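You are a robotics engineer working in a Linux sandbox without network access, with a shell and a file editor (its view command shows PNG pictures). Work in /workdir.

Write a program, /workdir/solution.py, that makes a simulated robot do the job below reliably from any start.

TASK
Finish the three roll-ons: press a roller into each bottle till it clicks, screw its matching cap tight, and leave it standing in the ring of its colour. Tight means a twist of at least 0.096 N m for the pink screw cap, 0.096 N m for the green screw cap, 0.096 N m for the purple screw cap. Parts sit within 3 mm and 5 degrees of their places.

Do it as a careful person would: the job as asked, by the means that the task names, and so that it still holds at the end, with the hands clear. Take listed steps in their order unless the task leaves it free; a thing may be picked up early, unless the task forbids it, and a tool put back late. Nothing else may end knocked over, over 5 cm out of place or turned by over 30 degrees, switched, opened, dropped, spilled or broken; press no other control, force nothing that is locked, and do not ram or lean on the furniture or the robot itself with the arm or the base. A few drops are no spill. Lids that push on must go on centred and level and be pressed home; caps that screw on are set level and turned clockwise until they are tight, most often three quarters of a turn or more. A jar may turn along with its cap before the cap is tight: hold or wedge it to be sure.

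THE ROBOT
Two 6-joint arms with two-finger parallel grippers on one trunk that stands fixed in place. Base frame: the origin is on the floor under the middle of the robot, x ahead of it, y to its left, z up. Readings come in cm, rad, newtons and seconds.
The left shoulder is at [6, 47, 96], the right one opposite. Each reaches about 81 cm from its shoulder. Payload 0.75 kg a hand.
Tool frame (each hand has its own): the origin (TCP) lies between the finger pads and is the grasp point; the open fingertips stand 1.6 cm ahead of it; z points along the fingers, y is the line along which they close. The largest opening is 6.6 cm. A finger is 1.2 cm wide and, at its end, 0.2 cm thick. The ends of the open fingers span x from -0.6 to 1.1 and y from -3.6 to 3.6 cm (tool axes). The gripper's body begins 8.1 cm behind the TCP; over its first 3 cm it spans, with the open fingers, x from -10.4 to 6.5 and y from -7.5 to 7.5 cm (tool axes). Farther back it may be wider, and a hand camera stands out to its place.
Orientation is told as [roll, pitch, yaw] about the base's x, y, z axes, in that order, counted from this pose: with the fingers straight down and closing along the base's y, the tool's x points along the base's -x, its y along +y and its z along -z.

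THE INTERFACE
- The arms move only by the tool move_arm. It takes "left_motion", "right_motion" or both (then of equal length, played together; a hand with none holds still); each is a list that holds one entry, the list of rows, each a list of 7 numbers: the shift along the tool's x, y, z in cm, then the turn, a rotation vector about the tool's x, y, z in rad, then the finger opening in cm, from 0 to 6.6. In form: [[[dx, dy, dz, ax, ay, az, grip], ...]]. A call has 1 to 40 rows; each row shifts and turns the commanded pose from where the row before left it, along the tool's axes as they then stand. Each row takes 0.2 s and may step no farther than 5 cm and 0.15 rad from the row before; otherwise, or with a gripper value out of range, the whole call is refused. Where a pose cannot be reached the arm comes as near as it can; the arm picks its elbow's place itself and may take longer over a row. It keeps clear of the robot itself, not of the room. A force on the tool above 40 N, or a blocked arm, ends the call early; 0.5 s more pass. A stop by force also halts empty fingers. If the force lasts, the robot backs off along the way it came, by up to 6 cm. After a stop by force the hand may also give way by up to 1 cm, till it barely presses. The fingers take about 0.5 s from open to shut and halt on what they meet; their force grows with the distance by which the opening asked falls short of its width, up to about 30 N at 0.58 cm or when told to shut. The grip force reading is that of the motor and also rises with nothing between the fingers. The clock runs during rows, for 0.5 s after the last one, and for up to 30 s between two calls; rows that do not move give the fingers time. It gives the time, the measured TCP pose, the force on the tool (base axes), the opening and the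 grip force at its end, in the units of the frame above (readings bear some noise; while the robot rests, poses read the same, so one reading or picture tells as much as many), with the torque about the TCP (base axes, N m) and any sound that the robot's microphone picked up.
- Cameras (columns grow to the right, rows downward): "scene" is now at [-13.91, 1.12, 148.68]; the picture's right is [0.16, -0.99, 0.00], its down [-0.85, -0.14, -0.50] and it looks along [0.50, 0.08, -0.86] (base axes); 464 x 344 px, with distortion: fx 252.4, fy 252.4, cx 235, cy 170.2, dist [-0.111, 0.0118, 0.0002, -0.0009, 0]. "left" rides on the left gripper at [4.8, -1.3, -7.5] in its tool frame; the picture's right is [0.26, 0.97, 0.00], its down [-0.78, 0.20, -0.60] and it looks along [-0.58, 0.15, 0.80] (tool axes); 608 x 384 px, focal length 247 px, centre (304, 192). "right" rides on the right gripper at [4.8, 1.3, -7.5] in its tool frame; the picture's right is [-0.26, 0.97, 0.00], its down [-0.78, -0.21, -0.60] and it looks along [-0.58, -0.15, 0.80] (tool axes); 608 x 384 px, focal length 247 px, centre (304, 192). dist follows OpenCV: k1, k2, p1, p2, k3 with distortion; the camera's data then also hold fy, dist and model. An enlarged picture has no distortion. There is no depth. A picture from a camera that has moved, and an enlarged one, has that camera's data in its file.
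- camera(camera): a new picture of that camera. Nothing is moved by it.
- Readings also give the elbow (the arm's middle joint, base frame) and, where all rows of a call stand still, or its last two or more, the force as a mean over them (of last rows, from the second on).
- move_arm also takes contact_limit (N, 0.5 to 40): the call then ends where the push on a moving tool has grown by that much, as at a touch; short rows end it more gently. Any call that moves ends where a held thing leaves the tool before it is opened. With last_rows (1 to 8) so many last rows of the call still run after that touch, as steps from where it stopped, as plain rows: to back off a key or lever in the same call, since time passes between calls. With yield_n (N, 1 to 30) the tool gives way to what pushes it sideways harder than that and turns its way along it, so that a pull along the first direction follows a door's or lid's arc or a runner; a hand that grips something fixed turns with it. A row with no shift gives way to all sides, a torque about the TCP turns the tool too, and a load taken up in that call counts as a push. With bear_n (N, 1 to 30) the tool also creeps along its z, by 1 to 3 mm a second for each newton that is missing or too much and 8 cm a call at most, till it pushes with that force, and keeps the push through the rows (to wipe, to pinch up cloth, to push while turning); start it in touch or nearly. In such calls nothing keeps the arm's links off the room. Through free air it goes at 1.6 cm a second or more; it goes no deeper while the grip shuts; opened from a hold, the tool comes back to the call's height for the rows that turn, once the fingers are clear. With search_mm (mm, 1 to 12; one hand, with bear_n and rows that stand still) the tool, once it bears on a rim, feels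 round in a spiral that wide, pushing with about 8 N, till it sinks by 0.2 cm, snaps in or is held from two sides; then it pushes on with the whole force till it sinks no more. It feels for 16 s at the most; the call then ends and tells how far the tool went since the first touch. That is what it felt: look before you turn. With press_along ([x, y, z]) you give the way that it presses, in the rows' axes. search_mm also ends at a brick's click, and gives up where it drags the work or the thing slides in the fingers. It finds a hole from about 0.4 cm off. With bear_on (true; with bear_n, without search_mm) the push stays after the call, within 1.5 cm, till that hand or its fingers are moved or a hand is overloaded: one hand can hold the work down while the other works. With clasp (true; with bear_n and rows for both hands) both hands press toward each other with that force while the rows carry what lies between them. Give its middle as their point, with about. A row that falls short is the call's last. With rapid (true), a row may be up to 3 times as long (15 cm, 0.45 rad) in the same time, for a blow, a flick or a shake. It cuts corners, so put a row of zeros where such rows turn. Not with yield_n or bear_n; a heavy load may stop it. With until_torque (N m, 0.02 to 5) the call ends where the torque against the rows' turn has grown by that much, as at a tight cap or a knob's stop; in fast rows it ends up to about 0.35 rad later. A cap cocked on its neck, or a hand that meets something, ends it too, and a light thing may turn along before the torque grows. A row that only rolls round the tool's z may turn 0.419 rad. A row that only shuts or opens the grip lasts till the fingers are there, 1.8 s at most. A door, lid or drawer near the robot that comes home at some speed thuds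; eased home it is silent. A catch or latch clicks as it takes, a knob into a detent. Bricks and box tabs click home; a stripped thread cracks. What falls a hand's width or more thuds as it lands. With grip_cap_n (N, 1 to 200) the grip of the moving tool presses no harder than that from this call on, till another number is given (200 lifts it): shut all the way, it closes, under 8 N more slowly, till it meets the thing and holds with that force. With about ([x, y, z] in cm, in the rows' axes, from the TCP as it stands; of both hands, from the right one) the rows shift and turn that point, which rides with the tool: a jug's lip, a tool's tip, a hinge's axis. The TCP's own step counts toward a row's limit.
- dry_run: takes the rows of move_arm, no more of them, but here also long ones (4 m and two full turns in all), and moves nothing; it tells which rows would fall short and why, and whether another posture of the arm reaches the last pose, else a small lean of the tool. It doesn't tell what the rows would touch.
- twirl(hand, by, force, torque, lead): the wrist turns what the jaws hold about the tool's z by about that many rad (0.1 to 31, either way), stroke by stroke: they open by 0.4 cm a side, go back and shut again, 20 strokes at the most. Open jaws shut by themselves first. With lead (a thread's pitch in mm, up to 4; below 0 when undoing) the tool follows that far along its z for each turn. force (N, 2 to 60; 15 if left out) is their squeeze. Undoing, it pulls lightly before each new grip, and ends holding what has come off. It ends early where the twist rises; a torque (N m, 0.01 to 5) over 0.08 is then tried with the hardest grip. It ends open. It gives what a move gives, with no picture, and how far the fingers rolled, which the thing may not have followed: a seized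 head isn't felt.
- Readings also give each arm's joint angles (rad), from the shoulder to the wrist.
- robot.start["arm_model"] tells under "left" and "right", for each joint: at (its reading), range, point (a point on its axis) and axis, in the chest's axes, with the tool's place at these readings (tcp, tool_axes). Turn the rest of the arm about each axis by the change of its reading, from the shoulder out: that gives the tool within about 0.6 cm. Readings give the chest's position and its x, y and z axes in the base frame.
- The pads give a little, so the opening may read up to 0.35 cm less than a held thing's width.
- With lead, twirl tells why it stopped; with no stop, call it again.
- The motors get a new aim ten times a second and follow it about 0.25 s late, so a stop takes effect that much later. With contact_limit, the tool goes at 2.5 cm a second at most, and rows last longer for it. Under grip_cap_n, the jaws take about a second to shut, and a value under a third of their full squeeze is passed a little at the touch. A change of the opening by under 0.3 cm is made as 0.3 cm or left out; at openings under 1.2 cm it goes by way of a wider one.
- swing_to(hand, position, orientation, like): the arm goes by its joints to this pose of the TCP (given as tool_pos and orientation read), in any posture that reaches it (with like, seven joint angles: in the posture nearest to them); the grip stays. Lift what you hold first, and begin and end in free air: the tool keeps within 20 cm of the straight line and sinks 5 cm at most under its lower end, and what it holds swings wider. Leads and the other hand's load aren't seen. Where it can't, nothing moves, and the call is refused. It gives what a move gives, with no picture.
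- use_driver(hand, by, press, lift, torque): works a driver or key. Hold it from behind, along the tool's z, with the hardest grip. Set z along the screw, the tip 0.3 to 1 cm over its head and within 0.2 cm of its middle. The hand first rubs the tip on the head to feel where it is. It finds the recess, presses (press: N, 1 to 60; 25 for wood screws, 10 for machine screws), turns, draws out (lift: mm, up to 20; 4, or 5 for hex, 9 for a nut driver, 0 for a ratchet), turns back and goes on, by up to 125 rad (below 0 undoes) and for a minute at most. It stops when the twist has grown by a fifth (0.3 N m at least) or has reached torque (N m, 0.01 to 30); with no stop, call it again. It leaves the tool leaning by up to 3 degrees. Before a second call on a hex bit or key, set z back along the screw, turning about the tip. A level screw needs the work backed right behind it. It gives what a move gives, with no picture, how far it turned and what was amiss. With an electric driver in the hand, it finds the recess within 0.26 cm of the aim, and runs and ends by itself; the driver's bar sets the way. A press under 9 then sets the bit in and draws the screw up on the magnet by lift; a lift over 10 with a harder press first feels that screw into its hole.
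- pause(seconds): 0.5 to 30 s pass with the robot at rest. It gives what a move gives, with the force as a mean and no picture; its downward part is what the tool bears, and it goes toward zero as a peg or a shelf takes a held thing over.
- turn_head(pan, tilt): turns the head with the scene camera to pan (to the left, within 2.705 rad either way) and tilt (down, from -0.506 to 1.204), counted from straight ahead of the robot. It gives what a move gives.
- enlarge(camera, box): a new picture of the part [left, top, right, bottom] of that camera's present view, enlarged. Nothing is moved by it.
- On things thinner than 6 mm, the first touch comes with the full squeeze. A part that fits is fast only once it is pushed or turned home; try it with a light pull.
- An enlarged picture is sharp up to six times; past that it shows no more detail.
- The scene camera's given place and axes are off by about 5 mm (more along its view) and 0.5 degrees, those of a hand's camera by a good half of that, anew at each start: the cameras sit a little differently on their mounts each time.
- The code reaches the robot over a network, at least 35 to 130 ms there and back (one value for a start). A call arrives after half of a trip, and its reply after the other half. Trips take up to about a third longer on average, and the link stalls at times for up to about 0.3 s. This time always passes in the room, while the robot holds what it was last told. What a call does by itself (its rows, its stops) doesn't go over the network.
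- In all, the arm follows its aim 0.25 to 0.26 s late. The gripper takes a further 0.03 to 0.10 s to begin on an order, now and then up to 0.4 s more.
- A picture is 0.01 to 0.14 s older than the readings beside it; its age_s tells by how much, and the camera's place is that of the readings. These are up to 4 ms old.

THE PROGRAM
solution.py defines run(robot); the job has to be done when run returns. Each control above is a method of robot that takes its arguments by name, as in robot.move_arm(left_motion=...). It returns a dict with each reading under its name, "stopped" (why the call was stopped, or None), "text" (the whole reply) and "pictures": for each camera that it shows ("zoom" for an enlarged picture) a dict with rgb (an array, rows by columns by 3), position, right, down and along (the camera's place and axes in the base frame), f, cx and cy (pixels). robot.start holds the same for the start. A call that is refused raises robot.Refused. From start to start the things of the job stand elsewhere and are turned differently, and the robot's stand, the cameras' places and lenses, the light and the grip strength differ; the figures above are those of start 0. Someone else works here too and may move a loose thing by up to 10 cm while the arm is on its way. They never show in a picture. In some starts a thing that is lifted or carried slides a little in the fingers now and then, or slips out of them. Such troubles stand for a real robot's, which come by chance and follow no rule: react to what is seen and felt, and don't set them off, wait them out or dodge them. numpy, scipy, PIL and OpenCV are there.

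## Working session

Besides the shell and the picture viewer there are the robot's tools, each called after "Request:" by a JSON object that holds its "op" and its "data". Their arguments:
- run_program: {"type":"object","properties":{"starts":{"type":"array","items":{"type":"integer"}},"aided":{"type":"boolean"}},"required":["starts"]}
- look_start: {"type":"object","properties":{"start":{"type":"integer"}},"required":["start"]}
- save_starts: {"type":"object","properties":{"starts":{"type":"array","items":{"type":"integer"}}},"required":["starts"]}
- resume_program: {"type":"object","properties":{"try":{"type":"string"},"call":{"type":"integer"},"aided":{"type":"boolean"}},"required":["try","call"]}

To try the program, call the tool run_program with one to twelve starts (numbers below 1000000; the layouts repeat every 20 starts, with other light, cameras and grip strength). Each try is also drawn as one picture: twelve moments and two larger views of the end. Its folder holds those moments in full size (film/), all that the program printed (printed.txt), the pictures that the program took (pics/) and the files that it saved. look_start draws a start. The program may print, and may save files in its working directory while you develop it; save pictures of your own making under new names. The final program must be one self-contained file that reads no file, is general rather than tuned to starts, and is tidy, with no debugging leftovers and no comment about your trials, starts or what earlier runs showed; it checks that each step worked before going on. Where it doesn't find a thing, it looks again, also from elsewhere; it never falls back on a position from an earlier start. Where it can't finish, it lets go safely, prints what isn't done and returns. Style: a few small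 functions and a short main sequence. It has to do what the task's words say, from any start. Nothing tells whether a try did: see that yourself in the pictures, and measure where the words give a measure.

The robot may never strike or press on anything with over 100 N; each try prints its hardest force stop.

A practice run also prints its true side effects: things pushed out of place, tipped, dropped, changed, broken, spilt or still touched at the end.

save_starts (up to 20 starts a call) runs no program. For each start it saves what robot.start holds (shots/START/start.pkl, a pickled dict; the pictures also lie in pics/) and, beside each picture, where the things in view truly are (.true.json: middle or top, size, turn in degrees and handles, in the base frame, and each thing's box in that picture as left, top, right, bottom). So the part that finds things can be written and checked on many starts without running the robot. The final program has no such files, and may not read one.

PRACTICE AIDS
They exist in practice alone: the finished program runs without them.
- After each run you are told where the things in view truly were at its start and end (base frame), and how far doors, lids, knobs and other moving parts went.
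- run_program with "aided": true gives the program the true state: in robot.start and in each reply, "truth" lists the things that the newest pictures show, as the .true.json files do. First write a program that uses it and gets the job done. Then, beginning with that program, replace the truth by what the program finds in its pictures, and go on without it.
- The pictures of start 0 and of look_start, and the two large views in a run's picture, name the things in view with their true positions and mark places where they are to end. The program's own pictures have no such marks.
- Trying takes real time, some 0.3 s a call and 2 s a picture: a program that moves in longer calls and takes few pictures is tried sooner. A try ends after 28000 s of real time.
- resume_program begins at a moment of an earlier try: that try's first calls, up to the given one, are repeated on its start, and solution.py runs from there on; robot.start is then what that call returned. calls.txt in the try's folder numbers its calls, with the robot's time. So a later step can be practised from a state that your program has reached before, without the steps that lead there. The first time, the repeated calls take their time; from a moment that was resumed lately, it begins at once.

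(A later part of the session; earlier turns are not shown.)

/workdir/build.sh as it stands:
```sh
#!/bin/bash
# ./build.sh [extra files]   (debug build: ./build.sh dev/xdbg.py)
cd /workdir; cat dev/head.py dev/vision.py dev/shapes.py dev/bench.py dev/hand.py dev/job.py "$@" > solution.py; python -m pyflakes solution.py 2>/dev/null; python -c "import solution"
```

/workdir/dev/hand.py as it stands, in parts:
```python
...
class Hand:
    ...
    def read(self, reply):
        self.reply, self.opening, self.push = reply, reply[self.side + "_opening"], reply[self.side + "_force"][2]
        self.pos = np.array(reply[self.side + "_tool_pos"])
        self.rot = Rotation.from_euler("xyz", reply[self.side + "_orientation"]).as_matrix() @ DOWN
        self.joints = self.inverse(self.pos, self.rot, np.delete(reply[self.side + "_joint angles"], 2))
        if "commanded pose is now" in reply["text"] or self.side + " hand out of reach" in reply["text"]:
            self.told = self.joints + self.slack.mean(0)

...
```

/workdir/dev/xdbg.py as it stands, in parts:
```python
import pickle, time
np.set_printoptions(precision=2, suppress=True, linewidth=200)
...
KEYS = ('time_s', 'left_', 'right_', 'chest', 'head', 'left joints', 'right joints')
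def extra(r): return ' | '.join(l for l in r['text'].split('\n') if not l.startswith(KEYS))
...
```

Request:
{"op": "run_program", "data": {"starts": [21,22,23,24,25,26,27,28], "aided": true}}

```text
start 21: the program ran to its end; ended at 1321 s after 852 calls; force stops 0; side effects: none; picture: runs/026_start21/film.png
truly, at the start (base frame, cm): counter stand middle [56.5, -5.1, 76.2], turned -45.0 degrees; rose bottle middle [39.4, 15.4, 78.7], turned -45.0 degrees; mint bottle middle [47.6, 7.3, 78.7], turned -45.0 degrees; lavender bottle middle [38.9, 6.7, 78.7], turned -45.0 degrees; roller middle [29.6, 3.3, 76.4], turned -45.0 degrees; pink screw cap middle [65.1, -28.4, 76.6], turned -45.0 degrees; roller middle [33.5, -0.6, 76.4], turned -45.0 degrees; green screw cap middle [74.2, -22.7, 76.6], turned -45.0 degrees; roller middle [37.4, -4.4, 76.4], turned -45.0 degrees; purple screw cap middle [64.7, -19.5, 76.6], turned -45.0 degrees; roll-on leaflet middle [64.7, 22.4, 87.3], turned -45.0 degrees; roll-on kit board middle [54.0, -7.5, 74.9], turned -45.0 degrees
truly, at the end (base frame, cm): counter stand middle [57.2, -4.5, 76.2], turned -44.0 degrees; rose bottle middle [53.3, -0.8, 79.7], turned -48.0 degrees; mint bottle middle [57.2, -4.4, 79.7], turned -76.0 degrees; lavender bottle middle [61.1, -8.3, 79.7], turned -47.0 degrees; pink screw cap middle [53.3, -0.8, 84.1], turned 174.0 degrees; roller middle [53.3, -0.8, 84.2], turned -35.0 degrees; green screw cap middle [57.2, -4.4, 84.1], turned 144.0 degrees; roller middle [61.1, -8.3, 84.2], turned -40.0 degrees; purple screw cap middle [61.1, -8.3, 84.1], turned 166.0 degrees
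.5] 0.29
        true mint bottle [27.7, -47.1, 101.8] yaw -110.0 tilt 38
        true green screw cap [30.4, -47.0, 105.2] yaw 103.0 tilt 38
== put_in_ring call 822 cpu 96
    carry r t 1282.4 pos [54.56 -8.   87.68] q [ 1.33  0.52 -0.03] lead [  4 -10   4   2 -11  -4] F [1.2, 0.5, 1.7] Tz -0.01 op 3.08 
  #188 c825 r TIGHT green m 0.71 foot [54.51 -7.9  82.81] ax [ 0.01 -0.02] moved [-0.01  0.02  0.  ] tool [ 2.88 -0.02  3.95]
  #189 c825 r RING green m 1.00 foot [57.15 -5.08 76.95] ax [ 0.03 -0.  ] moved [-0.14  0.46 -0.17] tool [ 3.27  0.41 10.94] rel [-2.78 -2.79  5.8 ]
  #190 c826 r TIGHT green m 0.70 foot [54.49 -7.9  82.76] ax [ 0.01 -0.02] moved [-0.  0.  0.] tool [ 2.88 -0.02  3.95]
  #191 c826 r RING green m 1.00 foot [57.17 -5.06 76.91] ax [ 0.03 -0.01] moved [ 0.04  0.03 -0.04] tool [ 3.21  0.4  10.97] rel [-2.85 -2.8   5.8 ]
  #192 c828 r TIGHT green m 0.75 foot [55.82 -6.23 80.4 ] ax [ 0.03 -0.  ] moved [ 0.   -0.01 -0.  ] tool [ 2.89 -0.03  3.95]
  #193 c828 r RING green m 0.96 foot [57.15 -5.13 76.99] ax [ 0.03 -0.01] moved [-0.08 -0.05  0.05] tool [ 3.42 -0.09  7.74] rel [-1.43 -1.08  3.38]
  #194 c835 r TIGHT green m 0.73 foot [57.17 -5.11 78.16] ax [ 0.03 -0.  ] moved [ 0.   -0.01 -0.  ] tool [ 2.89 -0.04  3.95]
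  #195 c835 r RING green m 0.97 foot [57.12 -5.14 77.11] ax [ 0.02 -0.01] moved [-0.1  -0.    0.09] tool [ 3.54 -0.06  4.78] rel [0.04 0.04 1.05]
  #196 c840 r TIGHT green m 0.71 foot [57.13 -5.14 77.47] ax [ 0.02 -0.01] moved [-0.   -0.01  0.  ] tool [ 2.89 -0.04  3.95]
  #197 c840 r RING green m 0.95 foot [57.2  -5.16 77.09] ax [ 0.02 -0.01] moved [ 0.08 -0.01 -0.01] tool [ 3.08 -0.11  4.28] rel [-0.08  0.02  0.38]
    lower 0.49 r t 1312.9 pos [57.54 -5.   80.48] q [ 1.09  0.5  -0.02] lead [ 5 -2  1  4 -4  5] F [-3.3, -5.0, 6.7] Tz 0.0 op 3.08 
    release r t 1317.0 pos [54.97 -7.14 85.94] q [ 1.31  0.48 -0.02] lead [ -3 -56   9   7 -11  -6] F [7.7, 7.0, -2.2] Tz 0.0 op 3.78 
  #198 c852 survey level 74.3 TIGpu[62.6 -9.2] 0.54 TIGgr[58.7 -5.3] 0.56 TIGpi[54.7 -1.6] 0.53
        true counter stand [57.2, -4.5, 76.2] yaw -44.0 tilt 0
        true rose bottle [53.3, -0.8, 79.7] yaw -48.0 tilt 0
        true mint bottle [57.2, -4.4, 79.7] yaw -76.0 tilt 0
        true lavender bottle [61.1, -8.3, 79.7] yaw -47.0 tilt 0
        true pink screw cap [53.3, -0.8, 84.1] yaw 174.0 tilt 0
        true green screw cap [57.2, -4.4, 84.1] yaw 144.0 tilt 0
        true purple screw cap [61.1, -8.3, 84.1] yaw 166.0 tilt 0
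cpu 101 calls 852

start 22: the program ran to its end; ended at 676 s after 456 calls; force stops 0; side effects: cap pink is still touched; picture: runs/026_start22/film.png
truly, at the start (base frame, cm): counter stand middle [56.0, -5.2, 76.2], turned -48.0 degrees; rose bottle middle [40.0, 16.1, 78.7], turned -48.0 degrees; mint bottle middle [47.8, 7.6, 78.7], turned -48.0 degrees; lavender bottle middle [39.1, 7.5, 78.7], turned -48.0 degrees; roller middle [29.6, 4.5, 76.4], turned -48.0 degrees; pink screw cap middle [63.4, -28.9, 76.6], turned -48.0 degrees; roller middle [33.3, 0.5, 76.4], turned -48.0 degrees; green screw cap middle [72.8, -23.7, 76.6], turned -48.0 degrees; roller middle [37.0, -3.6, 76.4], turned -48.0 degrees; purple screw cap middle [63.4, -20.1, 76.6], turned -48.0 degrees; roll-on kit board middle [53.4, -7.6, 74.9], turned -48.0 degrees
truly, at the end (base frame, cm): counter stand middle [56.2, -5.1, 76.2], turned -47.0 degrees; rose bottle middle [25.6, -46.9, 99.0], turned -132.0 degrees; mint bottle middle [47.7, 7.7, 78.7], turned -48.0 degrees; lavender bottle middle [60.0, -9.0, 79.7], turned -83.0 degrees; roller middle [29.5, 4.7, 76.4], turned -48.0 degrees; pink screw cap middle [28.4, -47.0, 102.3], turned 86.0 degrees; green screw cap middle [72.7, -23.7, 76.6], turned -48.0 degrees; roller middle [60.0, -9.0, 84.2], turned -74.0 degrees; purple screw cap middle [60.0, -9.0, 84.1], turned 129.0 degrees
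  #90 c421 r TIGHT pink m 0.80 foot [36.94 12.23 75.35] ax [-0.03 -0.02] moved [-0.96  0.87  0.78] tool [ 1.38  1.1  13.98]
  #91 c422 r TIGHT pink m 0.72 foot [36.94 12.24 75.36] ax [-0.03 -0.02] moved [0.05 0.05 0.01] tool [ 1.35  1.1  13.96]
  #92 c424 r TIGHT pink m 0.76 foot [36.89 12.22 75.35] ax [-0.03 -0.02] moved [0.03 0.05 0.09] tool [2.29 0.11 9.21]
  #93 c430 r TIGHT pink m 0.76 foot [36.86 12.13 75.31] ax [-0.03 -0.01] moved [ 0.02 -0.07  0.02] tool [2.65 0.01 6.46]
    grip r t 644.6 pos [36.6  11.77 79.92] q [1.15 0.42 0.1 ] lead [ -1  -8  -3   7  -2 -12] F [-0.9, -1.9, 5.0] Tz 0.02 op 3.07 
    carry r t 653.4 pos [50.56 -4.02 88.49] q [1.4  0.43 0.02] lead [  7  -7 -14 -15  -4  16] F [-4.7, -5.2, 0.1] Tz -0.03 op 2.79 
  #94 c438 r TIGHT pink m 0.45 foot [50.98 -3.8  83.96] ax [-0.05 -0.02] moved [-0.01 -0.1   0.1 ] tool [ 2.57 -0.01  3.76]
Trouble: the pink bottle is not seen in the fingers
  #95 c442 survey level 74.6 TIGpu[61.9 -9.2] 0.54 OPEgr[48.6  7.6] 0.42 CAPgr[ 73.7 -23.7] 0.71 RINgr[57.2 -5.2] 0.43 RINpi[53.5 -1.3] 0.50 CUPwh[30.2  4.5] 0.25
        true rose bottle [25.7, -46.9, 99.0] yaw -132.0 tilt 40
        true pink screw cap [28.4, -47.0, 102.3] yaw 86.0 tilt 40
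== put_in_ring call 442 cpu 51
    carry r t 662.7 pos [50.19 -4.03 88.33] q [1.4  0.45 0.05] lead [  0  -7   6   8 -23  -9] F [0.8, 0.8, 1.4] Tz -0.04 op 2.79 
  #96 c445 r TIGHT pink m 0.42 foot [50.56 -3.92 83.76] ax [-0.03 -0.01] moved [-0.02 -0.09  0.11] tool [ 2.57 -0.    3.76]
Trouble: the pink bottle is not seen in the fingers
  #97 c449 survey level 74.6 TIGpu[62.  -9.2] 0.52 OPEgr[48.6  7.6] 0.39 CAPgr[ 73.7 -23.7] 0.75 RINgr[57.2 -5.2] 0.43 RINpi[53.5 -1.3] 0.55 CUPwh[30.2  4.5] 0.24
        true rose bottle [25.6, -46.8, 99.0] yaw -132.0 tilt 39
        true pink screw cap [28.4, -46.9, 102.4] yaw 86.0 tilt 39
== put_in_ring call 449 cpu 53
    carry r t 671.6 pos [50.26 -4.19 88.26] q [1.42 0.43 0.03] lead [ 3 -4 -9 -5 -5  6] F [0.6, 0.6, 1.7] Tz 0.01 op 2.79 
  #98 c452 r TIGHT pink m 0.43 foot [50.67 -4.07 83.7 ] ax [-0.04 -0.01] moved [-0.02 -0.11  0.1 ] tool [ 2.58 -0.01  3.76]
Trouble: the pink bottle is not seen in the fingers
  #99 c456 survey level 74.6 TIGpu[61.9 -9.2] 0.52 OPEgr[48.6  7.6] 0.42 CAPgr[ 73.7 -23.7] 0.70 RINgr[57.1 -5.2] 0.35 RINpi[53.5 -1.3] 0.45 CUPwh[30.2  4.5] 0.26
        true rose bottle [25.6, -46.9, 99.0] yaw -132.0 tilt 40
        true pink screw cap [28.4, -47.0, 102.3] yaw 86.0 tilt 40
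not done: pink
cpu 55 calls 456

start 23: the program ran to its end; ended at 1086 s after 686 calls; force stops 0; side effects: none; picture: runs/026_start23/film.png
truly, at the start (base frame, cm): counter stand middle [57.3, -4.5, 76.2], turned -48.0 degrees; rose bottle middle [41.5, 17.0, 78.7], turned -48.0 degrees; mint bottle middle [49.1, 8.4, 78.7], turned -48.0 degrees; lavender bottle middle [40.4, 8.4, 78.7], turned -48.0 degrees; roller middle [30.9, 5.5, 76.4], turned -48.0 degrees; pink screw cap middle [64.4, -28.2, 76.6], turned -48.0 degrees; roller middle [34.6, 1.4, 76.4], turned -48.0 degrees; green screw cap middle [73.9, -23.1, 76.6], turned -48.0 degrees; roller middle [38.2, -2.7, 76.4], turned -48.0 degrees; purple screw cap middle [64.6, -19.4, 76.6], turned -48.0 degrees; roll-on kit board middle [54.7, -6.8, 74.9], turned -48.0 degrees; roll-on leaflet middle [71.2, 21.2, 87.3], turned -50.0 degrees
truly, at the end (base frame, cm): counter stand middle [57.8, -3.9, 76.2], turned -47.0 degrees; rose bottle middle [54.1, 0.1, 79.7], turned -84.0 degrees; mint bottle middle [57.8, -3.9, 79.7], turned -75.0 degrees; lavender bottle middle [61.5, -7.9, 79.7], turned -78.0 degrees; pink screw cap middle [54.1, 0.1, 84.1], turned 148.0 degrees; roller middle [54.1, 0.1, 84.2], turned -66.0 degrees; green screw cap middle [57.8, -3.9, 84.1], turned 142.0 degrees; roller middle [61.5, -7.9, 84.2], turned -68.0 degrees; purple screw cap middle [61.5, -7.9, 84.1], turned 138.0 degrees
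ed [-0.12  0.05 -0.01] tool [2.82 0.1  6.41]
    grip r t 1016.6 pos [41.11  8.77 79.94] q [ 1.18  0.39 -0.02] lead [ -1 -40  -1  -5  -5   6] F [1.5, 2.7, 1.0] Tz 0.01 op 3.09 
    carry r t 1025.8 pos [54.49 -6.77 88.15] q [ 1.33  0.47 -0.05] lead [ -2 -56 -13   0  -2   2] F [1.8, 1.0, -4.5] Tz 0.01 op 3.09 
  #146 c645 r TIGHT green m 0.79 foot [54.7  -6.43 83.21] ax [-0.03 -0.06] moved [ 0.04 -0.04 -0.19] tool [ 2.81 -0.02  4.11]
  #147 c645 r RING green m 1.00 foot [57.77 -3.51 77.73] ax [-0.   -0.04] moved [ 0.23  0.31 -0.05] tool [ 2.94  0.09 11.03] rel [-3.07 -2.71  5.59]
  #148 c646 r TIGHT green m 0.77 foot [54.72 -6.42 83.28] ax [-0.03 -0.06] moved [ 0. -0. -0.] tool [ 2.81 -0.03  4.11]
  #149 c646 r RING green m 1.00 foot [57.78 -3.5  77.68] ax [ 0.   -0.04] moved [-0.    0.02 -0.04] tool [ 3.03  0.1  11.11] rel [-3.06 -2.7   5.7 ]
  #150 c648 r TIGHT green m 0.82 foot [56.27 -4.97 81.09] ax [ 0.01 -0.04] moved [-0.   -0.01  0.  ] tool [ 2.81 -0.03  4.1 ]
  #151 c648 r RING green m 1.00 foot [57.67 -3.57 77.64] ax [ 0.   -0.04] moved [-0.11  0.01  0.02] tool [3.29 0.02 8.05] rel [-1.4  -1.27  3.5 ]
  #152 c657 r TIGHT green m 0.80 foot [57.61 -3.69 78.67] ax [ 0.   -0.03] moved [ 0.01 -0.   -0.  ] tool [ 2.81 -0.04  4.11]
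  #153 c657 r RING green m 0.99 foot [57.53 -3.63 77.63] ax [-0.01 -0.04] moved [-0.14  0.02  0.04] tool [3.45 0.03 4.93] rel [ 0.09 -0.02  1.04]
  #154 c666 r TIGHT green m 0.78 foot [57.35 -3.75 77.99] ax [-0.01 -0.03] moved [-0.   -0.01 -0.  ] tool [ 2.82 -0.04  4.1 ]
  #155 c666 r RING green m 0.93 foot [57.54 -3.68 77.7 ] ax [-0.01 -0.04] moved [ 0.02 -0.03  0.07] tool [ 2.83 -0.12  4.45] rel [-0.19 -0.06  0.29]
    lower 0.52 r t 1078.1 pos [57.65 -3.7  81.19] q [ 1.06  0.48 -0.05] lead [ 2  5  1 -6 12 15] F [-2.1, -2.1, 8.2] Tz 0.02 op 3.09 
    release r t 1082.0 pos [54.62 -6.38 85.18] q [ 1.3   0.47 -0.05] lead [ -3 -51  -1   2  -4   2] F [7.4, 6.7, -2.4] Tz 0.01 op 3.78 
  #156 c686 survey level 73.8 TIGpu[62.7 -7.6] 0.53 TIGgr[58.9 -3.6] 0.61 TIGpi[55.1  0.4] 0.58
        true counter stand [57.8, -3.9, 76.2] yaw -47.0 tilt 0
        true rose bottle [54.1, 0.1, 79.7] yaw -84.0 tilt 0
        true mint bottle [57.8, -3.9, 79.7] yaw -75.0 tilt 0
        true lavender bottle [61.5, -7.9, 79.7] yaw -78.0 tilt 0
        true pink screw cap [54.1, 0.1, 84.1] yaw 148.0 tilt 0
        true green screw cap [57.8, -3.9, 84.1] yaw 142.0 tilt 0
        true purple screw cap [61.5, -7.9, 84.1] yaw 138.0 tilt 0
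cpu 78 calls 686

start 24: the program ran to its end; ended at 470 s after 319 calls; force stops 0; side effects: roller is still touched; picture: runs/026_start24/film.png
truly, at the start (base frame, cm): counter stand middle [55.3, -5.0, 76.2], turned -46.0 degrees; rose bottle middle [38.9, 15.9, 78.7], turned -46.0 degrees; mint bottle middle [46.8, 7.6, 78.7], turned -46.0 degrees; lavender bottle middle [38.1, 7.3, 78.7], turned -46.0 degrees; roller middle [28.7, 4.2, 76.4], turned -46.0 degrees; pink screw cap middle [63.2, -28.5, 76.6], turned -46.0 degrees; roller middle [32.4, 0.2, 76.4], turned -46.0 degrees; green screw cap middle [72.5, -23.1, 76.6], turned -46.0 degrees; roller middle [36.2, -3.8, 76.4], turned -46.0 degrees; purple screw cap middle [63.1, -19.7, 76.6], turned -46.0 degrees
truly, at the end (base frame, cm): counter stand middle [55.4, -4.9, 76.2], turned -46.0 degrees; rose bottle middle [38.9, 16.0, 78.7], turned -44.0 degrees; mint bottle middle [46.8, 7.6, 78.7], turned -46.0 degrees; lavender bottle middle [59.2, -8.7, 79.7], turned -79.0 degrees; roller middle [28.6, 4.2, 76.4], turned -46.0 degrees; pink screw cap middle [63.2, -28.5, 76.6], turned -46.0 degrees; green screw cap middle [72.5, -23.1, 76.6], turned -46.0 degrees; roller middle [59.2, -8.7, 84.2], turned -72.0 degrees; purple screw cap middle [59.2, -8.7, 84.1], turned 132.0 degrees
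81 c298 l ROLLER white m 0.73 foot [38.7  15.63 85.04] ax [0.1  0.05] moved [-0.01  0.01  0.06] tool [ 0.02 -0.06  1.82]
  #82 c298 l OPEN pink m 0.74 foot [38.7  16.62 74.71] ax [ 0.02 -0.02] moved [-0.02  0.09  0.05] tool [ 2.58  0.7  11.85] rel [-0.21 -0.82 10.34]
  #83 c300 l ROLLER white m 0.73 foot [38.83 16.52 83.65] ax [ 0.01 -0.04] moved [-0.01  0.03  0.02] tool [ 0.04 -0.04  1.8 ]
  #84 c300 l OPEN pink m 0.71 foot [38.84 16.69 74.63] ax [ 0.02 -0.01] moved [ 0.11  0.09 -0.07] tool [ 1.86 -0.84 10.6 ] rel [-0.17 -0.04  9.02]
  #85 c303 l ROLLER white m 0.68 foot [38.95 16.54 82.6 ] ax [ 0.02 -0.01] moved [-0.01 -0.01 -0.01] tool [ 0.04 -0.05  1.81]
  #86 c303 l OPEN pink m 0.78 foot [38.82 16.61 74.64] ax [ 0.02 -0.01] moved [-0.03 -0.06  0.  ] tool [ 1.79 -0.74  9.55] rel [-0.05  0.02  7.97]
    lower 0.25 l t 452.2 pos [38.69 16.59 84.13] q [1.84 0.72 0.09] lead [ 1  5  0 -3 -6  6] F [-1.1, 1.0, 7.2] Tz 0.05 op 1.92 
    press 1 l t 453.4 pos [38.87 16.48 84.13] q [1.84 0.71 0.09] lead [ 1 19 -4  1 -5  8] F [-4.0, 3.6, 14.1] Tz 0.06 op 1.92 
    press 5 l t 454.6 pos [38.81 16.54 84.1 ] q [1.84 0.71 0.1 ] lead [-1 25 -2 10  4 -2] F [-5.4, 5.7, 16.9] Tz 0.02 op 1.92 
    press 9 l t 455.8 pos [38.67 16.54 84.09] q [1.84 0.72 0.08] lead [-2 31  1  5  8  7] F [-4.1, 5.1, 20.6] Tz 0.0 op 1.92 
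    press 13 l t 456.9 pos [38.67 16.55 84.1 ] q [1.84 0.72 0.08] lead [-3 36  5  5  9  8] F [-4.3, 3.4, 22.0] Tz -0.06 op 1.92 
    press 17 l t 458.1 pos [38.68 16.58 84.1 ] q [1.84 0.73 0.09] lead [-3 42  9  5 10  4] F [-2.4, 0.8, 24.6] Tz -0.02 op 1.92 
    press 21 l t 459.3 pos [38.68 16.6  84.1 ] q [1.84 0.73 0.09] lead [-4 47 15  6 10  4] F [-1.8, 0.7, 27.0] Tz -0.1 op 1.92 
    press 25 l t 460.5 pos [38.7  16.59 84.09] q [1.84 0.73 0.09] lead [-3 53 18  3 13  9] F [-0.5, -1.1, 32.1] Tz -0.03 op 1.92 
    press 29 l t 461.7 pos [38.69 16.63 84.09] q [1.84 0.73 0.09] lead [-3 58 23  4 12  8] F [-0.5, -1.4, 35.4] Tz -0.04 op 1.92 
    press 33 l t 462.9 pos [38.7  16.62 84.09] q [1.84 0.73 0.09] lead [-4 64 26  6 15  7] F [1.8, -3.3, 36.7] Tz -0.07 op 1.92 
    press 0 l t 466.3 pos [38.98 16.53 84.14] q [1.84 0.71 0.1 ] lead [-6 14 -1  3  1 -3] F [-3.4, 1.0, 14.6] Tz 0.03 op 1.92 
Trouble: the roller did not click
  #87 c319 survey level 75.0 TIGpu[60.1 -9.7] 0.52 OPEgr[46.8  7. ] 0.41 OPEpi[39.1 15.5] 0.30 CAPgr[ 72.4 -24.1] 0.69 CAPpi[ 62.9 -29.3] 0.76 RINgr[55.4 -5.7] 0.30 RINpi[51.7 -1.8] 0.21 CUPwh[28.4  3.8] 0.21
not done: pink
cpu 49 calls 319

start 25: the program ran to its end; ended at 1043 s after 684 calls; force stops 0; side effects: none; picture: runs/026_start25/film.png
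truly, at the start (base frame, cm): counter stand middle [57.0, -5.1, 76.2], turned -46.0 degrees; rose bottle middle [40.5, 15.7, 78.7], turned -46.0 degrees; mint bottle middle [48.4, 7.4, 78.7], turned -46.0 degrees; lavender bottle middle [39.7, 7.1, 78.7], turned -46.0 degrees; roller middle [30.3, 3.9, 76.4], turned -46.0 degrees; pink screw cap middle [65.0, -28.7, 76.6], turned -46.0 degrees; roller middle [34.1, 0.0, 76.4], turned -46.0 degrees; green screw cap middle [74.3, -23.2, 76.6], turned -46.0 degrees; roller middle [37.9, -4.0, 76.4], turned -46.0 degrees; purple screw cap middle [64.8, -19.8, 76.6], turned -46.0 degrees
truly, at the end (base frame, cm): counter stand middle [57.7, -4.6, 76.2], turned -47.0 degrees; rose bottle middle [54.0, -0.7, 79.7], turned -88.0 degrees; mint bottle middle [57.7, -4.5, 79.7], turned -85.0 degrees; lavender bottle middle [61.4, -8.5, 79.7], turned -84.0 degrees; pink screw cap middle [54.0, -0.7, 84.1], turned 146.0 degrees; roller middle [54.0, -0.7, 84.2], turned -70.0 degrees; green screw cap middle [57.7, -4.5, 84.1], turned 139.0 degrees; roller middle [61.4, -8.5, 84.2], turned -76.0 degrees; purple screw cap middle [61.4, -8.5, 84.1], turned 129.0 degrees
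1 -0.01] moved [ 0.03 -0.02  0.01] tool [ 2.84 -0.15  6.49]
    grip r t 991.5 pos [41.22  9.59 79.9 ] q [1.13 0.41 0.01] lead [  2 -37 -12   5   0  -5] F [0.9, 2.2, 0.4] Tz -0.06 op 3.05 
    carry r t 1001.5 pos [54.63 -7.6  88.36] q [ 1.35  0.47 -0.01] lead [ -3 -54   2  -4 -10   4] F [5.8, 5.1, -2.5] Tz 0.03 op 3.08 
  #146 c657 r TIGHT green m 0.83 foot [54.87 -7.42 83.53] ax [-0.04 -0.03] moved [0.15 0.11 0.09] tool [ 2.76 -0.01  3.98]
  #147 c657 r RING green m 1.00 foot [57.87 -4.62 77.58] ax [-0.01 -0.02] moved [0.13 0.52 0.01] tool [ 3.28  0.26 11.18] rel [-2.93 -2.69  6.03]
  #148 c658 r TIGHT green m 0.81 foot [54.88 -7.43 83.55] ax [-0.04 -0.03] moved [0. 0. 0.] tool [ 2.76 -0.01  3.98]
  #149 c658 r RING green m 1.00 foot [57.87 -4.62 77.59] ax [-0.01 -0.02] moved [-0.    0.02  0.01] tool [ 3.29  0.27 11.19] rel [-2.91 -2.7   6.05]
  #150 c660 r TIGHT green m 0.81 foot [56.22 -5.92 80.99] ax [-0.01 -0.01] moved [-0.   -0.01 -0.  ] tool [ 2.77 -0.01  3.97]
  #151 c660 r RING green m 1.00 foot [57.78 -4.66 77.54] ax [-0.01 -0.02] moved [-0.06 -0.    0.01] tool [ 3.21 -0.02  7.93] rel [-1.52 -1.19  3.49]
  #152 c669 r TIGHT green m 0.76 foot [57.64 -4.82 78.61] ax [-0.02 -0.01] moved [ 0.01 -0.01 -0.  ] tool [ 2.77 -0.02  3.97]
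  #153 c669 r RING green m 0.99 foot [57.76 -4.75 77.57] ax [-0.01 -0.02] moved [ 0.01 -0.05  0.07] tool [ 3.28 -0.04  4.88] rel [-0.1  -0.05  1.04]
  #154 c672 r TIGHT green m 0.75 foot [57.77 -4.74 78.05] ax [-0.02 -0.03] moved [ 0. -0. -0.] tool [ 2.77 -0.03  3.97]
  #155 c672 r RING green m 0.98 foot [57.73 -4.78 77.6 ] ax [-0.02 -0.02] moved [-0.02 -0.02  0.03] tool [ 3.09 -0.04  4.29] rel [0.05 0.05 0.45]
    lower 0.45 r t 1034.7 pos [57.75 -4.82 80.89] q [ 1.11  0.45 -0.03] lead [-2  0 -5  5  4 -4] F [-4.0, -2.9, 6.9] Tz 0.01 op 3.08 
    release r t 1039.0 pos [55.   -7.04 86.16] q [ 1.34  0.42 -0.03] lead [ -4 -50  -7   7   5  -7] F [7.4, 6.3, -2.0] Tz 0.02 op 3.78 
  #156 c684 survey level 74.6 TIGpu[62.8 -9. ] 0.52 TIGgr[59. -5.] 0.59 TIGpi[55.2 -1.1] 0.54
        true counter stand [57.7, -4.6, 76.2] yaw -47.0 tilt 0
        true rose bottle [54.0, -0.7, 79.7] yaw -88.0 tilt 0
        true mint bottle [57.7, -4.5, 79.7] yaw -85.0 tilt 0
        true lavender bottle [61.4, -8.5, 79.7] yaw -84.0 tilt 0
        true pink screw cap [54.0, -0.7, 84.1] yaw 146.0 tilt 0
        true green screw cap [57.7, -4.5, 84.1] yaw 139.0 tilt 0
        true purple screw cap [61.4, -8.5, 84.1] yaw 129.0 tilt 0
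cpu 79 calls 684

start 26: the program ran to its end; ended at 1049 s after 710 calls; force stops 0; side effects: none; picture: runs/026_start26/film.png
truly, at the start (base frame, cm): counter stand middle [56.9, -4.8, 76.2], turned -46.0 degrees; rose bottle middle [40.3, 16.0, 78.7], turned -46.0 degrees; mint bottle middle [48.2, 7.8, 78.7], turned -46.0 degrees; lavender bottle middle [39.5, 7.4, 78.7], turned -46.0 degrees; roller middle [30.1, 4.2, 76.4], turned -46.0 degrees; pink screw cap middle [64.9, -28.2, 76.6], turned -46.0 degrees; roller middle [34.0, 0.2, 76.4], turned -46.0 degrees; green screw cap middle [74.2, -22.7, 76.6], turned -46.0 degrees; roller middle [37.8, -3.7, 76.4], turned -46.0 degrees; purple screw cap middle [64.7, -19.4, 76.6], turned -46.0 degrees; roll-on kit board middle [54.4, -7.2, 74.9], turned -46.0 degrees
truly, at the end (base frame, cm): counter stand middle [57.3, -4.5, 76.2], turned -46.0 degrees; rose bottle middle [53.6, -0.6, 79.7], turned -78.0 degrees; mint bottle middle [57.3, -4.4, 79.7], turned -74.0 degrees; lavender bottle middle [61.1, -8.4, 79.7], turned -79.0 degrees; pink screw cap middle [53.6, -0.6, 84.1], turned 143.0 degrees; roller middle [53.6, -0.6, 84.2], turned -62.0 degrees; green screw cap middle [57.3, -4.4, 84.1], turned 148.0 degrees; roller middle [61.1, -8.4, 84.2], turned -70.0 degrees; purple screw cap middle [61.1, -8.4, 84.1], turned 135.0 degrees
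63 r TIGHT green m 0.77 foot [39.98 10.08 75.26] ax [-0.   -0.04] moved [-0.01  0.08  0.  ] tool [ 1.31  0.54 14.44]
  #155 c666 r TIGHT green m 0.74 foot [39.79 10.02 75.19] ax [ 0.   -0.03] moved [-0.19  0.05  0.06] tool [2.75 0.24 9.32]
  #156 c668 r TIGHT green m 0.76 foot [39.7   9.99 75.14] ax [ 0.01 -0.02] moved [-0.1   0.04  0.01] tool [2.77 0.22 6.55]
    grip r t 1001.2 pos [39.54  9.45 80.  ] q [ 1.18  0.41 -0.02] lead [  2 -48 -11   3  -5  -1] F [0.9, 2.7, 0.1] Tz 0.02 op 3.06 
    carry r t 1009.8 pos [54.03 -7.69 88.52] q [ 1.38  0.47 -0.05] lead [ -4  -8 -11   2  -5   2] F [-3.2, -2.1, 0.6] Tz 0.02 op 3.06 
  #157 c682 r TIGHT green m 0.69 foot [54.5  -7.36 83.27] ax [-0.04 -0.03] moved [ 0.05 -0.02 -0.39] tool [ 2.82 -0.04  4.5 ]
  #158 c682 r RING green m 1.00 foot [57.36 -3.73 77.63] ax [ 0.   -0.03] moved [ 0.24  0.98 -0.13] tool [ 2.77  0.84 11.74] rel [-2.87 -3.45  5.74]
  #159 c683 r TIGHT green m 0.70 foot [54.52 -7.36 83.27] ax [-0.04 -0.04] moved [ 0. -0. -0.] tool [ 2.82 -0.04  4.5 ]
  #160 c683 r RING green m 1.00 foot [57.4  -3.7  77.55] ax [ 0.   -0.03] moved [ 0.04  0.03 -0.08] tool [ 2.81  0.84 11.82] rel [-2.89 -3.46  5.83]
  #161 c687 r TIGHT green m 0.78 foot [56.04 -5.1  80.61] ax [-0.   -0.03] moved [ 0.    0.01 -0.  ] tool [ 2.82 -0.04  4.51]
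  #162 c687 r RING green m 0.98 foot [57.24 -3.78 77.52] ax [ 0.   -0.03] moved [-0.16 -0.01  0.04] tool [3.22 0.11 8.05] rel [-1.2  -1.23  3.13]
  #163 c696 r TIGHT green m 0.73 foot [57.12 -3.94 78.52] ax [ 0.02 -0.03] moved [-0.01  0.    0.  ] tool [ 2.82 -0.03  4.5 ]
  #164 c696 r RING green m 0.86 foot [57.08 -3.82 77.53] ax [-0.01 -0.03] moved [-0.16  0.02  0.05] tool [3.36 0.06 5.34] rel [ 0.06 -0.09  0.99]
  #165 c698 r TIGHT green m 0.72 foot [57.08 -3.88 78.16] ax [-0.01 -0.03] moved [-0.   -0.01 -0.  ] tool [ 2.83 -0.03  4.5 ]
  #166 c698 r RING green m 0.94 foot [57.07 -3.8  77.56] ax [-0.01 -0.03] moved [-0.    0.04  0.03] tool [3.15 0.02 5.  ] rel [ 0.02 -0.06  0.6 ]
    lower 0.52 r t 1041.3 pos [56.84 -4.03 81.38] q [ 1.11  0.48 -0.04] lead [ 2  2  7  2 -8 -4] F [-0.4, -1.6, 8.4] Tz 0.04 op 3.06 
    release r t 1045.0 pos [54.03 -6.44 85.68] q [ 1.33  0.45 -0.05] lead [ -5 -55  13   7 -10  -8] F [6.0, 6.4, -2.6] Tz -0.01 op 3.77 
  #167 c710 survey level 74.6 TIGpu[62.2 -8.7] 0.51 TIGgr[58.4 -4.7] 0.59 TIGpi[54.6 -0.8] 0.55
        true mint bottle [57.3, -4.4, 79.7] yaw -74.0 tilt 0
        true green screw cap [57.3, -4.4, 84.1] yaw 148.0 tilt 0
cpu 83 calls 710

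start 27: the program ran to its end; ended at 874 s after 596 calls; force stops 0; side effects: roller is still touched; picture: runs/026_start27/film.png
truly, at the start (base frame, cm): counter stand middle [56.8, -3.6, 76.2], turned -47.0 degrees; rose bottle middle [40.5, 17.4, 78.7], turned -47.0 degrees; mint bottle middle [48.3, 9.1, 78.7], turned -47.0 degrees; lavender bottle middle [39.6, 8.8, 78.7], turned -47.0 degrees; roller middle [30.2, 5.7, 76.4], turned -47.0 degrees; pink screw cap middle [64.5, -27.2, 76.6], turned -47.0 degrees; roller middle [34.0, 1.7, 76.4], turned -47.0 degrees; green screw cap middle [73.9, -21.8, 76.6], turned -47.0 degrees; roller middle [37.7, -2.3, 76.4], turned -47.0 degrees; purple screw cap middle [64.4, -18.3, 76.6], turned -47.0 degrees
truly, at the end (base frame, cm): counter stand middle [56.9, -3.2, 76.2], turned -48.0 degrees; rose bottle middle [53.4, 0.8, 79.7], turned -82.0 degrees; mint bottle middle [48.6, 8.8, 78.7], turned -55.0 degrees; lavender bottle middle [60.6, -7.1, 79.7], turned -73.0 degrees; roller middle [28.0, 47.1, 101.6], turned 10.0 degrees; pink screw cap middle [53.4, 0.8, 84.1], turned 140.0 degrees; roller middle [53.4, 0.8, 84.2], turned -68.0 degrees; green screw cap middle [73.8, -21.7, 76.6], turned -47.0 degrees; roller middle [60.6, -7.1, 84.2], turned -64.0 degrees; purple screw cap middle [60.6, -7.1, 84.1], turned 138.0 degrees
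0.22 12.78] rel [-0.37  0.31 10.53]
  #144 c565 l ROLLER white m 0.79 foot [48.24  8.93 85.27] ax [ 0.06 -0.03] moved [-0.01 -0.   -0.03] tool [ 0.51 -0.    2.41]
  #145 c565 l OPEN green m 0.71 foot [48.56  8.21 74.9 ] ax [0.   0.04] moved [-0.06  0.02  0.08] tool [ 2.2  -0.18 12.67] rel [-0.35  0.33 10.39]
  #146 c571 l ROLLER white m 0.81 foot [48.59  8.63 83.82] ax [0.   0.03] moved [0.   0.02 0.01] tool [0.51 0.01 2.4 ]
  #147 c571 l OPEN green m 0.74 foot [48.59  8.33 74.96] ax [0.   0.04] moved [0.03 0.06 0.07] tool [ 3.04  0.04 10.89] rel [-0.01 -0.01  8.86]
  #148 c574 l ROLLER white m 0.80 foot [48.57  8.68 82.92] ax [-0.01  0.03] moved [ 0.01  0.01 -0.  ] tool [0.52 0.03 2.4 ]
  #149 c574 l OPEN green m 0.78 foot [48.61  8.35 74.98] ax [-0.    0.04] moved [ 0.02 -0.01  0.02] tool [ 2.78  0.08 10.02] rel [-0.02  0.05  7.95]
    lower 0.12 l t 853.7 pos [48.38  8.79 84.94] q [ 1.32  0.83 -0.05] lead [ 1 -2 -8  1  4 -3] F [1.3, -1.2, 2.0] Tz -0.01 op 1.92 
    press 1 l t 855.0 pos [48.33  8.88 84.55] q [ 1.32  0.83 -0.05] lead [ 1  3 -9 -3  1  2] F [-0.9, 1.3, 4.4] Tz 0.04 op 1.92 
    press 5 l t 856.4 pos [48.36  8.86 84.53] q [ 1.32  0.84 -0.04] lead [ 0  9 -4 -2  4  1] F [-4.7, 3.3, 7.1] Tz 0.01 op 1.92 
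    press 9 l t 857.7 pos [48.36  8.87 84.51] q [ 1.32  0.84 -0.05] lead [-1 17  0 -2  9  0] F [0.8, -1.3, 12.4] Tz 0.0 op 1.92 
    press 13 l t 859.1 pos [48.34  8.9  84.5 ] q [ 1.32  0.84 -0.05] lead [-1 25  3 -3 13 -1] F [-0.2, 0.1, 16.1] Tz 0.02 op 1.92 
    press 17 l t 860.4 pos [48.31  8.93 84.5 ] q [ 1.32  0.84 -0.05] lead [-2 33  7 -3 13 -3] F [-2.4, 1.5, 16.6] Tz 0.01 op 1.92 
    press 21 l t 861.8 pos [48.32  8.91 84.48] q [ 1.31  0.84 -0.05] lead [-3 40 12 -2 14  0] F [-0.3, -0.8, 21.0] Tz 0.0 op 1.92 
    press 25 l t 863.1 pos [48.33  8.9  84.47] q [ 1.31  0.84 -0.05] lead [-4 48 17 -1 16  0] F [5.7, -6.3, 24.8] Tz -0.02 op 1.92 
    press 29 l t 864.4 pos [48.34  8.91 84.46] q [ 1.31  0.84 -0.06] lead [-4 55 22 -3 18  3] F [4.2, -3.6, 29.5] Tz -0.04 op 1.92 
    press 33 l t 865.8 pos [48.34  8.92 84.45] q [ 1.32  0.84 -0.06] lead [-4 63 26 -3 19  4] F [3.6, -4.2, 31.8] Tz -0.03 op 1.92 
    press 0 l t 870.3 pos [48.64  8.74 84.64] q [ 1.31  0.82 -0.06] lead [ -1   1  -5  -2 -10   4] F [-5.8, 5.8, 5.1] Tz -0.02 op 1.92 
Trouble: the roller did not click
  #150 c596 survey level 75.4 TIGpu[61.7 -7.2] 0.53 OPEgr[48.5  8.7] 0.43 TIGpi[54.3  0.8] 0.54 CAPgr[ 74.  -21.6] 0.65 RINgr[56.9 -3.1] 0.26
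not done: green
cpu 76 calls 596

start 28: the program ran to its end; ended at 162 s after 119 calls; force stops 0; side effects: cap purple is still touched; picture: runs/026_start28/film.png
truly, at the start (base frame, cm): counter stand middle [56.9, -3.9, 76.2], turned -47.0 degrees; rose bottle middle [40.8, 17.3, 78.7], turned -47.0 degrees; mint bottle middle [48.5, 8.9, 78.7], turned -47.0 degrees; lavender bottle middle [39.8, 8.7, 78.7], turned -47.0 degrees; roller middle [30.4, 5.7, 76.4], turned -47.0 degrees; pink screw cap middle [64.4, -27.5, 76.6], turned -47.0 degrees; roller middle [34.1, 1.7, 76.4], turned -47.0 degrees; green screw cap middle [73.8, -22.2, 76.6], turned -47.0 degrees; roller middle [37.8, -2.4, 76.4], turned -47.0 degrees; purple screw cap middle [64.4, -18.7, 76.6], turned -47.0 degrees; roll-on kit board middle [54.3, -6.2, 74.9], turned -47.0 degrees; roll-on leaflet middle [70.4, 24.8, 87.3], turned -42.0 degrees
truly, at the end (base frame, cm): counter stand middle [56.9, -3.8, 76.2], turned -47.0 degrees; rose bottle middle [40.7, 17.4, 78.7], turned -47.0 degrees; mint bottle middle [48.5, 8.9, 78.7], turned -47.0 degrees; lavender bottle middle [24.4, -47.4, 97.2], turned -99.0 degrees; roller middle [30.4, 5.8, 76.4], turned -47.0 degrees; pink screw cap middle [64.4, -27.5, 76.6], turned -47.0 degrees; roller middle [34.1, 1.7, 76.4], turned -47.0 degrees; green screw cap middle [73.8, -22.2, 76.6], turned -47.0 degrees; roller middle [27.8, -47.1, 100.1], turned -93.0 degrees; purple screw cap middle [28.0, -47.1, 100.3], turned -78.0 degrees
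0.1 ] lead [  0 -30  -7  -4  11   9] F [6.0, 2.7, 3.8] Tz 0.01 op 2.7 
    carry r t 122.8 pos [38.07  5.81 89.9 ] q [ 1.51  0.27 -0.19] lead [  5 -29  -9 -31   6  35] F [0.8, 0.4, 0.8] Tz -0.02 op 2.7 
  #22 c89 r CAP purple m 0.92 foot [38.57  7.08 86.62] ax [0.07 0.  ] moved [-0.06  0.14 -0.28] tool [1.51 0.01 3.24]
  #23 c89 r LOADED purple m 0.66 foot [39.29  8.3  74.41] ax [0.08 0.01] moved [-0.22 -0.17 -0.14] tool [ 9.32 -0.73 12.7 ] rel [-1.64 -1.33 12.11]
  #24 c90 r CAP purple m 0.95 foot [38.54  7.06 86.6 ] ax [0.07 0.  ] moved [-0.01 -0.01  0.  ] tool [1.52 0.02 3.22]
  #25 c90 r LOADED purple m 0.71 foot [39.23  8.26 74.46] ax [0.08 0.01] moved [-0.07 -0.05  0.05] tool [ 9.3  -0.72 12.61] rel [-1.67 -1.31 12.03]
  #26 c99 r CAP purple m 0.97 foot [40.26  8.45 85.08] ax [0.08 0.  ] moved [-0. -0.  0.] tool [1.51 0.01 3.22]
  #27 c99 r LOADED purple m 0.81 foot [39.26  8.43 74.53] ax [0.07 0.  ] moved [-0.1   0.16 -0.08] tool [ 9.46  0.14 10.23] rel [ 0.21  0.   10.6 ]
  #28 c107 r CAP purple m 0.89 foot [40.04  8.54 84.1 ] ax [0.08 0.  ] moved [ 0. -0.  0.] tool [1.51 0.01 3.22]
  #29 c107 r LOADED purple m 0.78 foot [39.24  8.38 74.57] ax [0.08 0.  ] moved [-0.1  -0.06  0.06] tool [ 8.73 -0.03  9.48] rel [-0.    0.13  9.56]
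  #30 c110 r CAP purple m 0.77 foot [39.88  8.24 82.37] ax [0.13 0.07] moved [-0.08 -0.14  0.  ] tool [1.62 0.01 3.1 ]
  #31 c110 r LOADED purple m 0.92 foot [39.36  8.51 74.55] ax [ 0.08 -0.01] moved [ 0.02  0.13 -0.02] tool [7.2  0.01 8.61] rel [-0.12 -0.16  7.84]
    lower 1.37 r t 156.5 pos [39.32  7.25 85.6 ] q [ 1.5   0.1  -0.99] lead [  0 -11  -5 -74  -6  72] F [-3.1, -2.3, 7.6] Tz 0.1 op 2.7 
Trouble: the cap does not go on
  #32 c117 survey level 74.8 OPEgr[48.4  8.7] 0.40 OPEpi[40.6 17. ] 0.26 CAPgr[ 73.9 -22.4] 0.68 CAPpi[ 64.4 -27.7] 0.74 RINpu[60.4 -8. ] 0.25 RINgr[56.7 -4. ] 0.35 RINpi[53.1 -0.1] 0.49 CUPwh[33.7  1.4] 0.28 CUPwh[30.   5.4] 0.26
        true lavender bottle [24.4, -47.4, 97.3] yaw -99.0 tilt 50
        true purple screw cap [28.0, -47.1, 100.4] yaw -78.0 tilt 50
Trouble: the purple bottle is not seen
  #33 c119 survey level 74.8 OPEgr[48.3  8.6] 0.40 OPEpi[40.6 17. ] 0.26 CAPgr[ 73.9 -22.4] 0.68 CAPpi[ 64.4 -27.7] 0.76 RINpu[60.4 -8. ] 0.37 RINgr[56.7 -4. ] 0.35 RINpi[53.1 -0.2] 0.54 CUPwh[33.7  1.4] 0.27 CUPwh[30.   5.5] 0.26
        true lavender bottle [24.4, -47.4, 97.2] yaw -99.0 tilt 50
        true purple screw cap [28.0, -47.1, 100.3] yaw -78.0 tilt 50
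not done: purple
cpu 20 calls 119
```

```bash
cd /workdir && python - <<'E'
s=open('dev/xdbg.py').read()
s=s.replace("np.set_printoptions(precision=2, suppress=True, linewidth=200)\n","""np.set_printoptions(precision=2, suppress=True, linewidth=200)
import builtins
def print(*a):
    with open('log.txt', 'a') as f: builtins.print(*a, file=f)
    if not str(a[0]).startswith((' ', '==')): builtins.print(*a)
""",1)
open('dev/xdbg.py','w').write(s)
E
for s in 21 22 23 24 25 26 27 28; do echo "--- $s"; grep -n -B1 "Trouble\|out of reach\|left the tool\|thud" runs/026_start$s/printed.txt | cut -c1-170 | head -14; done
```

```text
--- 21
49-    lower 1.28 r t 141.6 pos [38.95  7.64 85.24] q [ 0.89  0.98 -0.  ] lead [ 2 -1  1  3  2 -1] F [2.0, 2.7, 8.4] Tz 0.03 op 2.75 
50:Trouble: the cap does not go on
--
92-    grip r t 270.3 pos [39.55  6.49 85.2 ] q [ 1.71 -0.85  0.04] lead [  2  -3 -14   1  -3  -2] F [-1.4, -4.7, 3.7] Tz -0.06 op 3.08 
93:    ! 188 move_arm t 282.9 stopped in row 15 (left hand): the held thing left the tool; the commanded pose is now the measured one
94:Trouble: stopped in row 15 (left hand): the held thing left the tool; the commanded pose is now the measured one
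--
226-    grip r t 704.6 pos [39.46 10.1  84.92] q [ 1.55 -0.78  0.05] lead [  1  -6 -13   2   5  -1] F [-2.3, -5.2, 5.4] Tz 0.06 op 3.08 
227:    ! 461 move_arm t 717.2 stopped in row 16 (left hand): the held thing left the tool; the commanded pose is now the measured one
228:Trouble: stopped in row 16 (left hand): the held thing left the tool; the commanded pose is now the measured one
--
294-  #138 c602 l ROLLER white m 0.49 foot [47.51  6.75 85.07] ax [-0.03  0.02] moved [-0.24  0.04 -0.13] tool [ 0.86 -0.14  2.76]
295:Trouble: the white roller is not seen in the fingers
--
--- 22
191-  #94 c438 r TIGHT pink m 0.45 foot [50.98 -3.8  83.96] ax [-0.05 -0.02] moved [-0.01 -0.1   0.1 ] tool [ 2.57 -0.01  3.76]
192:Trouble: the pink bottle is not seen in the fingers
--
198-  #96 c445 r TIGHT pink m 0.42 foot [50.56 -3.92 83.76] ax [-0.03 -0.01] moved [-0.02 -0.09  0.11] tool [ 2.57 -0.    3.76]
199:Trouble: the pink bottle is not seen in the fingers
--
205-  #98 c452 r TIGHT pink m 0.43 foot [50.67 -4.07 83.7 ] ax [-0.04 -0.01] moved [-0.02 -0.11  0.1 ] tool [ 2.58 -0.01  3.76]
206:Trouble: the pink bottle is not seen in the fingers
--- 23
--- 24
30-  #16 c60 r CAP purple m 0.25 foot [ 62.77 -19.81  75.04] ax [0.01 0.02] moved [-0.05 -0.07  0.05] tool [1.05 0.03 8.16]
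31:Trouble: the purple cap is not seen where it was
--
52-    lower 0.42 r t 142.0 pos [38.18  7.19 84.73] q [1.3  0.49 0.01] lead [3 7 9 1 3 3] F [-0.5, -3.4, 9.8] Tz -0.01 op 2.73 
53:    ! 104 move_arm t 143.8 right hand out of reach, approached as far as the arm can: row 1 (row 1: the arm can't take that pose from this posture; short by 0.0 cm and
--
136-    press 0 l t 399.4 pos [38.81 16.58 84.24] q [ 1.79  0.79 -0.05] lead [-5 -3 -9  5 -6 -7] F [-2.7, 2.8, 1.8] Tz 0.02 op 1.92 
137:Trouble: the roller did not click
--
159-    press 0 l t 433.5 pos [38.77 16.65 84.09] q [1.88 0.65 0.16] lead [ -5   8   2 -12 -10  12] F [-5.2, 1.6, 10.7] Tz -0.03 op 1.92 
160:Trouble: the roller did not click
--
182-    press 0 l t 466.3 pos [38.98 16.53 84.14] q [1.84 0.71 0.1 ] lead [-6 14 -1  3  1 -3] F [-3.4, 1.0, 14.6] Tz 0.03 op 1.92 
183:Trouble: the roller did not click
--- 25
--- 26
45-    lower 1.36 r t 136.7 pos [39.33  8.32 85.66] q [0.89 0.94 0.02] lead [-3 -7  0  1  1 -6] F [3.1, 5.4, 10.4] Tz -0.01 op 2.72 
46:Trouble: the cap does not go on
--- 27
32-  #16 c64 r CAP purple m 0.19 foot [ 64.49 -18.    75.23] ax [ 0.   -0.02] moved [-0.01  0.03 -0.  ] tool [ 1.15 -0.03  8.17]
33:Trouble: the purple cap is not seen where it was
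--
157-    lower 1.37 r t 463.6 pos [37.51 12.37 85.77] q [ 0.8   0.88 -0.02] lead [ 1 -6 -7  0  5  0] F [3.0, 6.6, 7.4] Tz 0.03 op 2.77 
158:Trouble: the cap does not go on
--
257-    press 0 l t 779.5 pos [48.22  8.53 84.64] q [ 1.26  0.91 -0.01] lead [ 7 -5 -3  3 -8  7] F [-2.7, 4.0, 4.9] Tz 0.01 op 1.92 
258:Trouble: the roller did not click
--
281-    press 0 l t 822.1 pos [48.54  8.44 84.63] q [ 1.27  0.87 -0.03] lead [ 2 -2 -8  0 -8  1] F [-4.7, 4.7, 3.3] Tz 0.03 op 1.92 
282:Trouble: the roller did not click
--
304-    press 0 l t 870.3 pos [48.64  8.74 84.64] q [ 1.31  0.82 -0.06] lead [ -1   1  -5  -2 -10   4] F [-5.8, 5.8, 5.1] Tz -0.02 op 1.92 
305:Trouble: the roller did not click
--- 28
32-  #16 c60 r CAP purple m 0.38 foot [ 63.89 -19.12  75.  ] ax [ 0.06 -0.03] moved [-0.17 -0.03  0.24] tool [1.24 0.1  8.05]
33:Trouble: the purple cap is not seen where it was
--
41-  #21 c75 r CAP purple m 0.97 foot [ 72.32 -13.27  74.42] ax [ 0.06 -0.03] moved [-0.05  0.07 -0.05] tool [2.   0.08 4.67]
42:    ! 76 move_arm t 102.5 right hand out of reach, approached as far as the arm can: row 3 (row 3: joint 2 at its end (1 is at the shoulder); short by 0.4 cm and 0.0 r
43:    ! 77 move_arm t 103.5 right hand out of reach, approached as far as the arm can: row 2 (row 2: joint 2 at its end (1 is at the shoulder); short by 0.6 cm and 0.0 r
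44:    ! 78 move_arm t 104.5 right hand out of reach, approached as far as the arm can: row 2 (row 2: joint 2 at its end (1 is at the shoulder); short by 0.6 cm and 0.0 r
45:    ! 79 move_arm t 105.5 right hand out of reach, approached as far as the arm can: row 2 (row 2: joint 2 at its end (1 is at the shoulder); short by 0.5 cm and 0.0 r
46:    ! 80 move_arm t 106.5 right hand out of reach, approached as far as the arm can: row 2 (row 2: joint 2 at its end (1 is at the shoulder); short by 0.5 cm and 0.0 r
47:    ! 81 move_arm t 107.5 right hand out of reach, approached as far as the arm can: row 2 (row 2: joint 2 at its end (1 is at the shoulder); short by 0.5 cm and 0.0 r
48:    ! 82 move_arm t 108.5 right hand out of reach, approached as far as the arm can: row 2 (row 2: joint 2 at its end (1 is at the shoulder); short by 0.6 cm and 0.0 r
49:    ! 83 move_arm t 109.7 right hand out of reach, approached as far as the arm can: row 2 (row 2: joint 2 at its end (1 is at the shoulder); short by 0.5 cm and 0.0 r
--
62-    lower 1.37 r t 156.5 pos [39.32  7.25 85.6 ] q [ 1.5   0.1  -0.99] lead [  0 -11  -5 -74  -6  72] F [-3.1, -2.3, 7.6] Tz 0.1 op 2.7 
```

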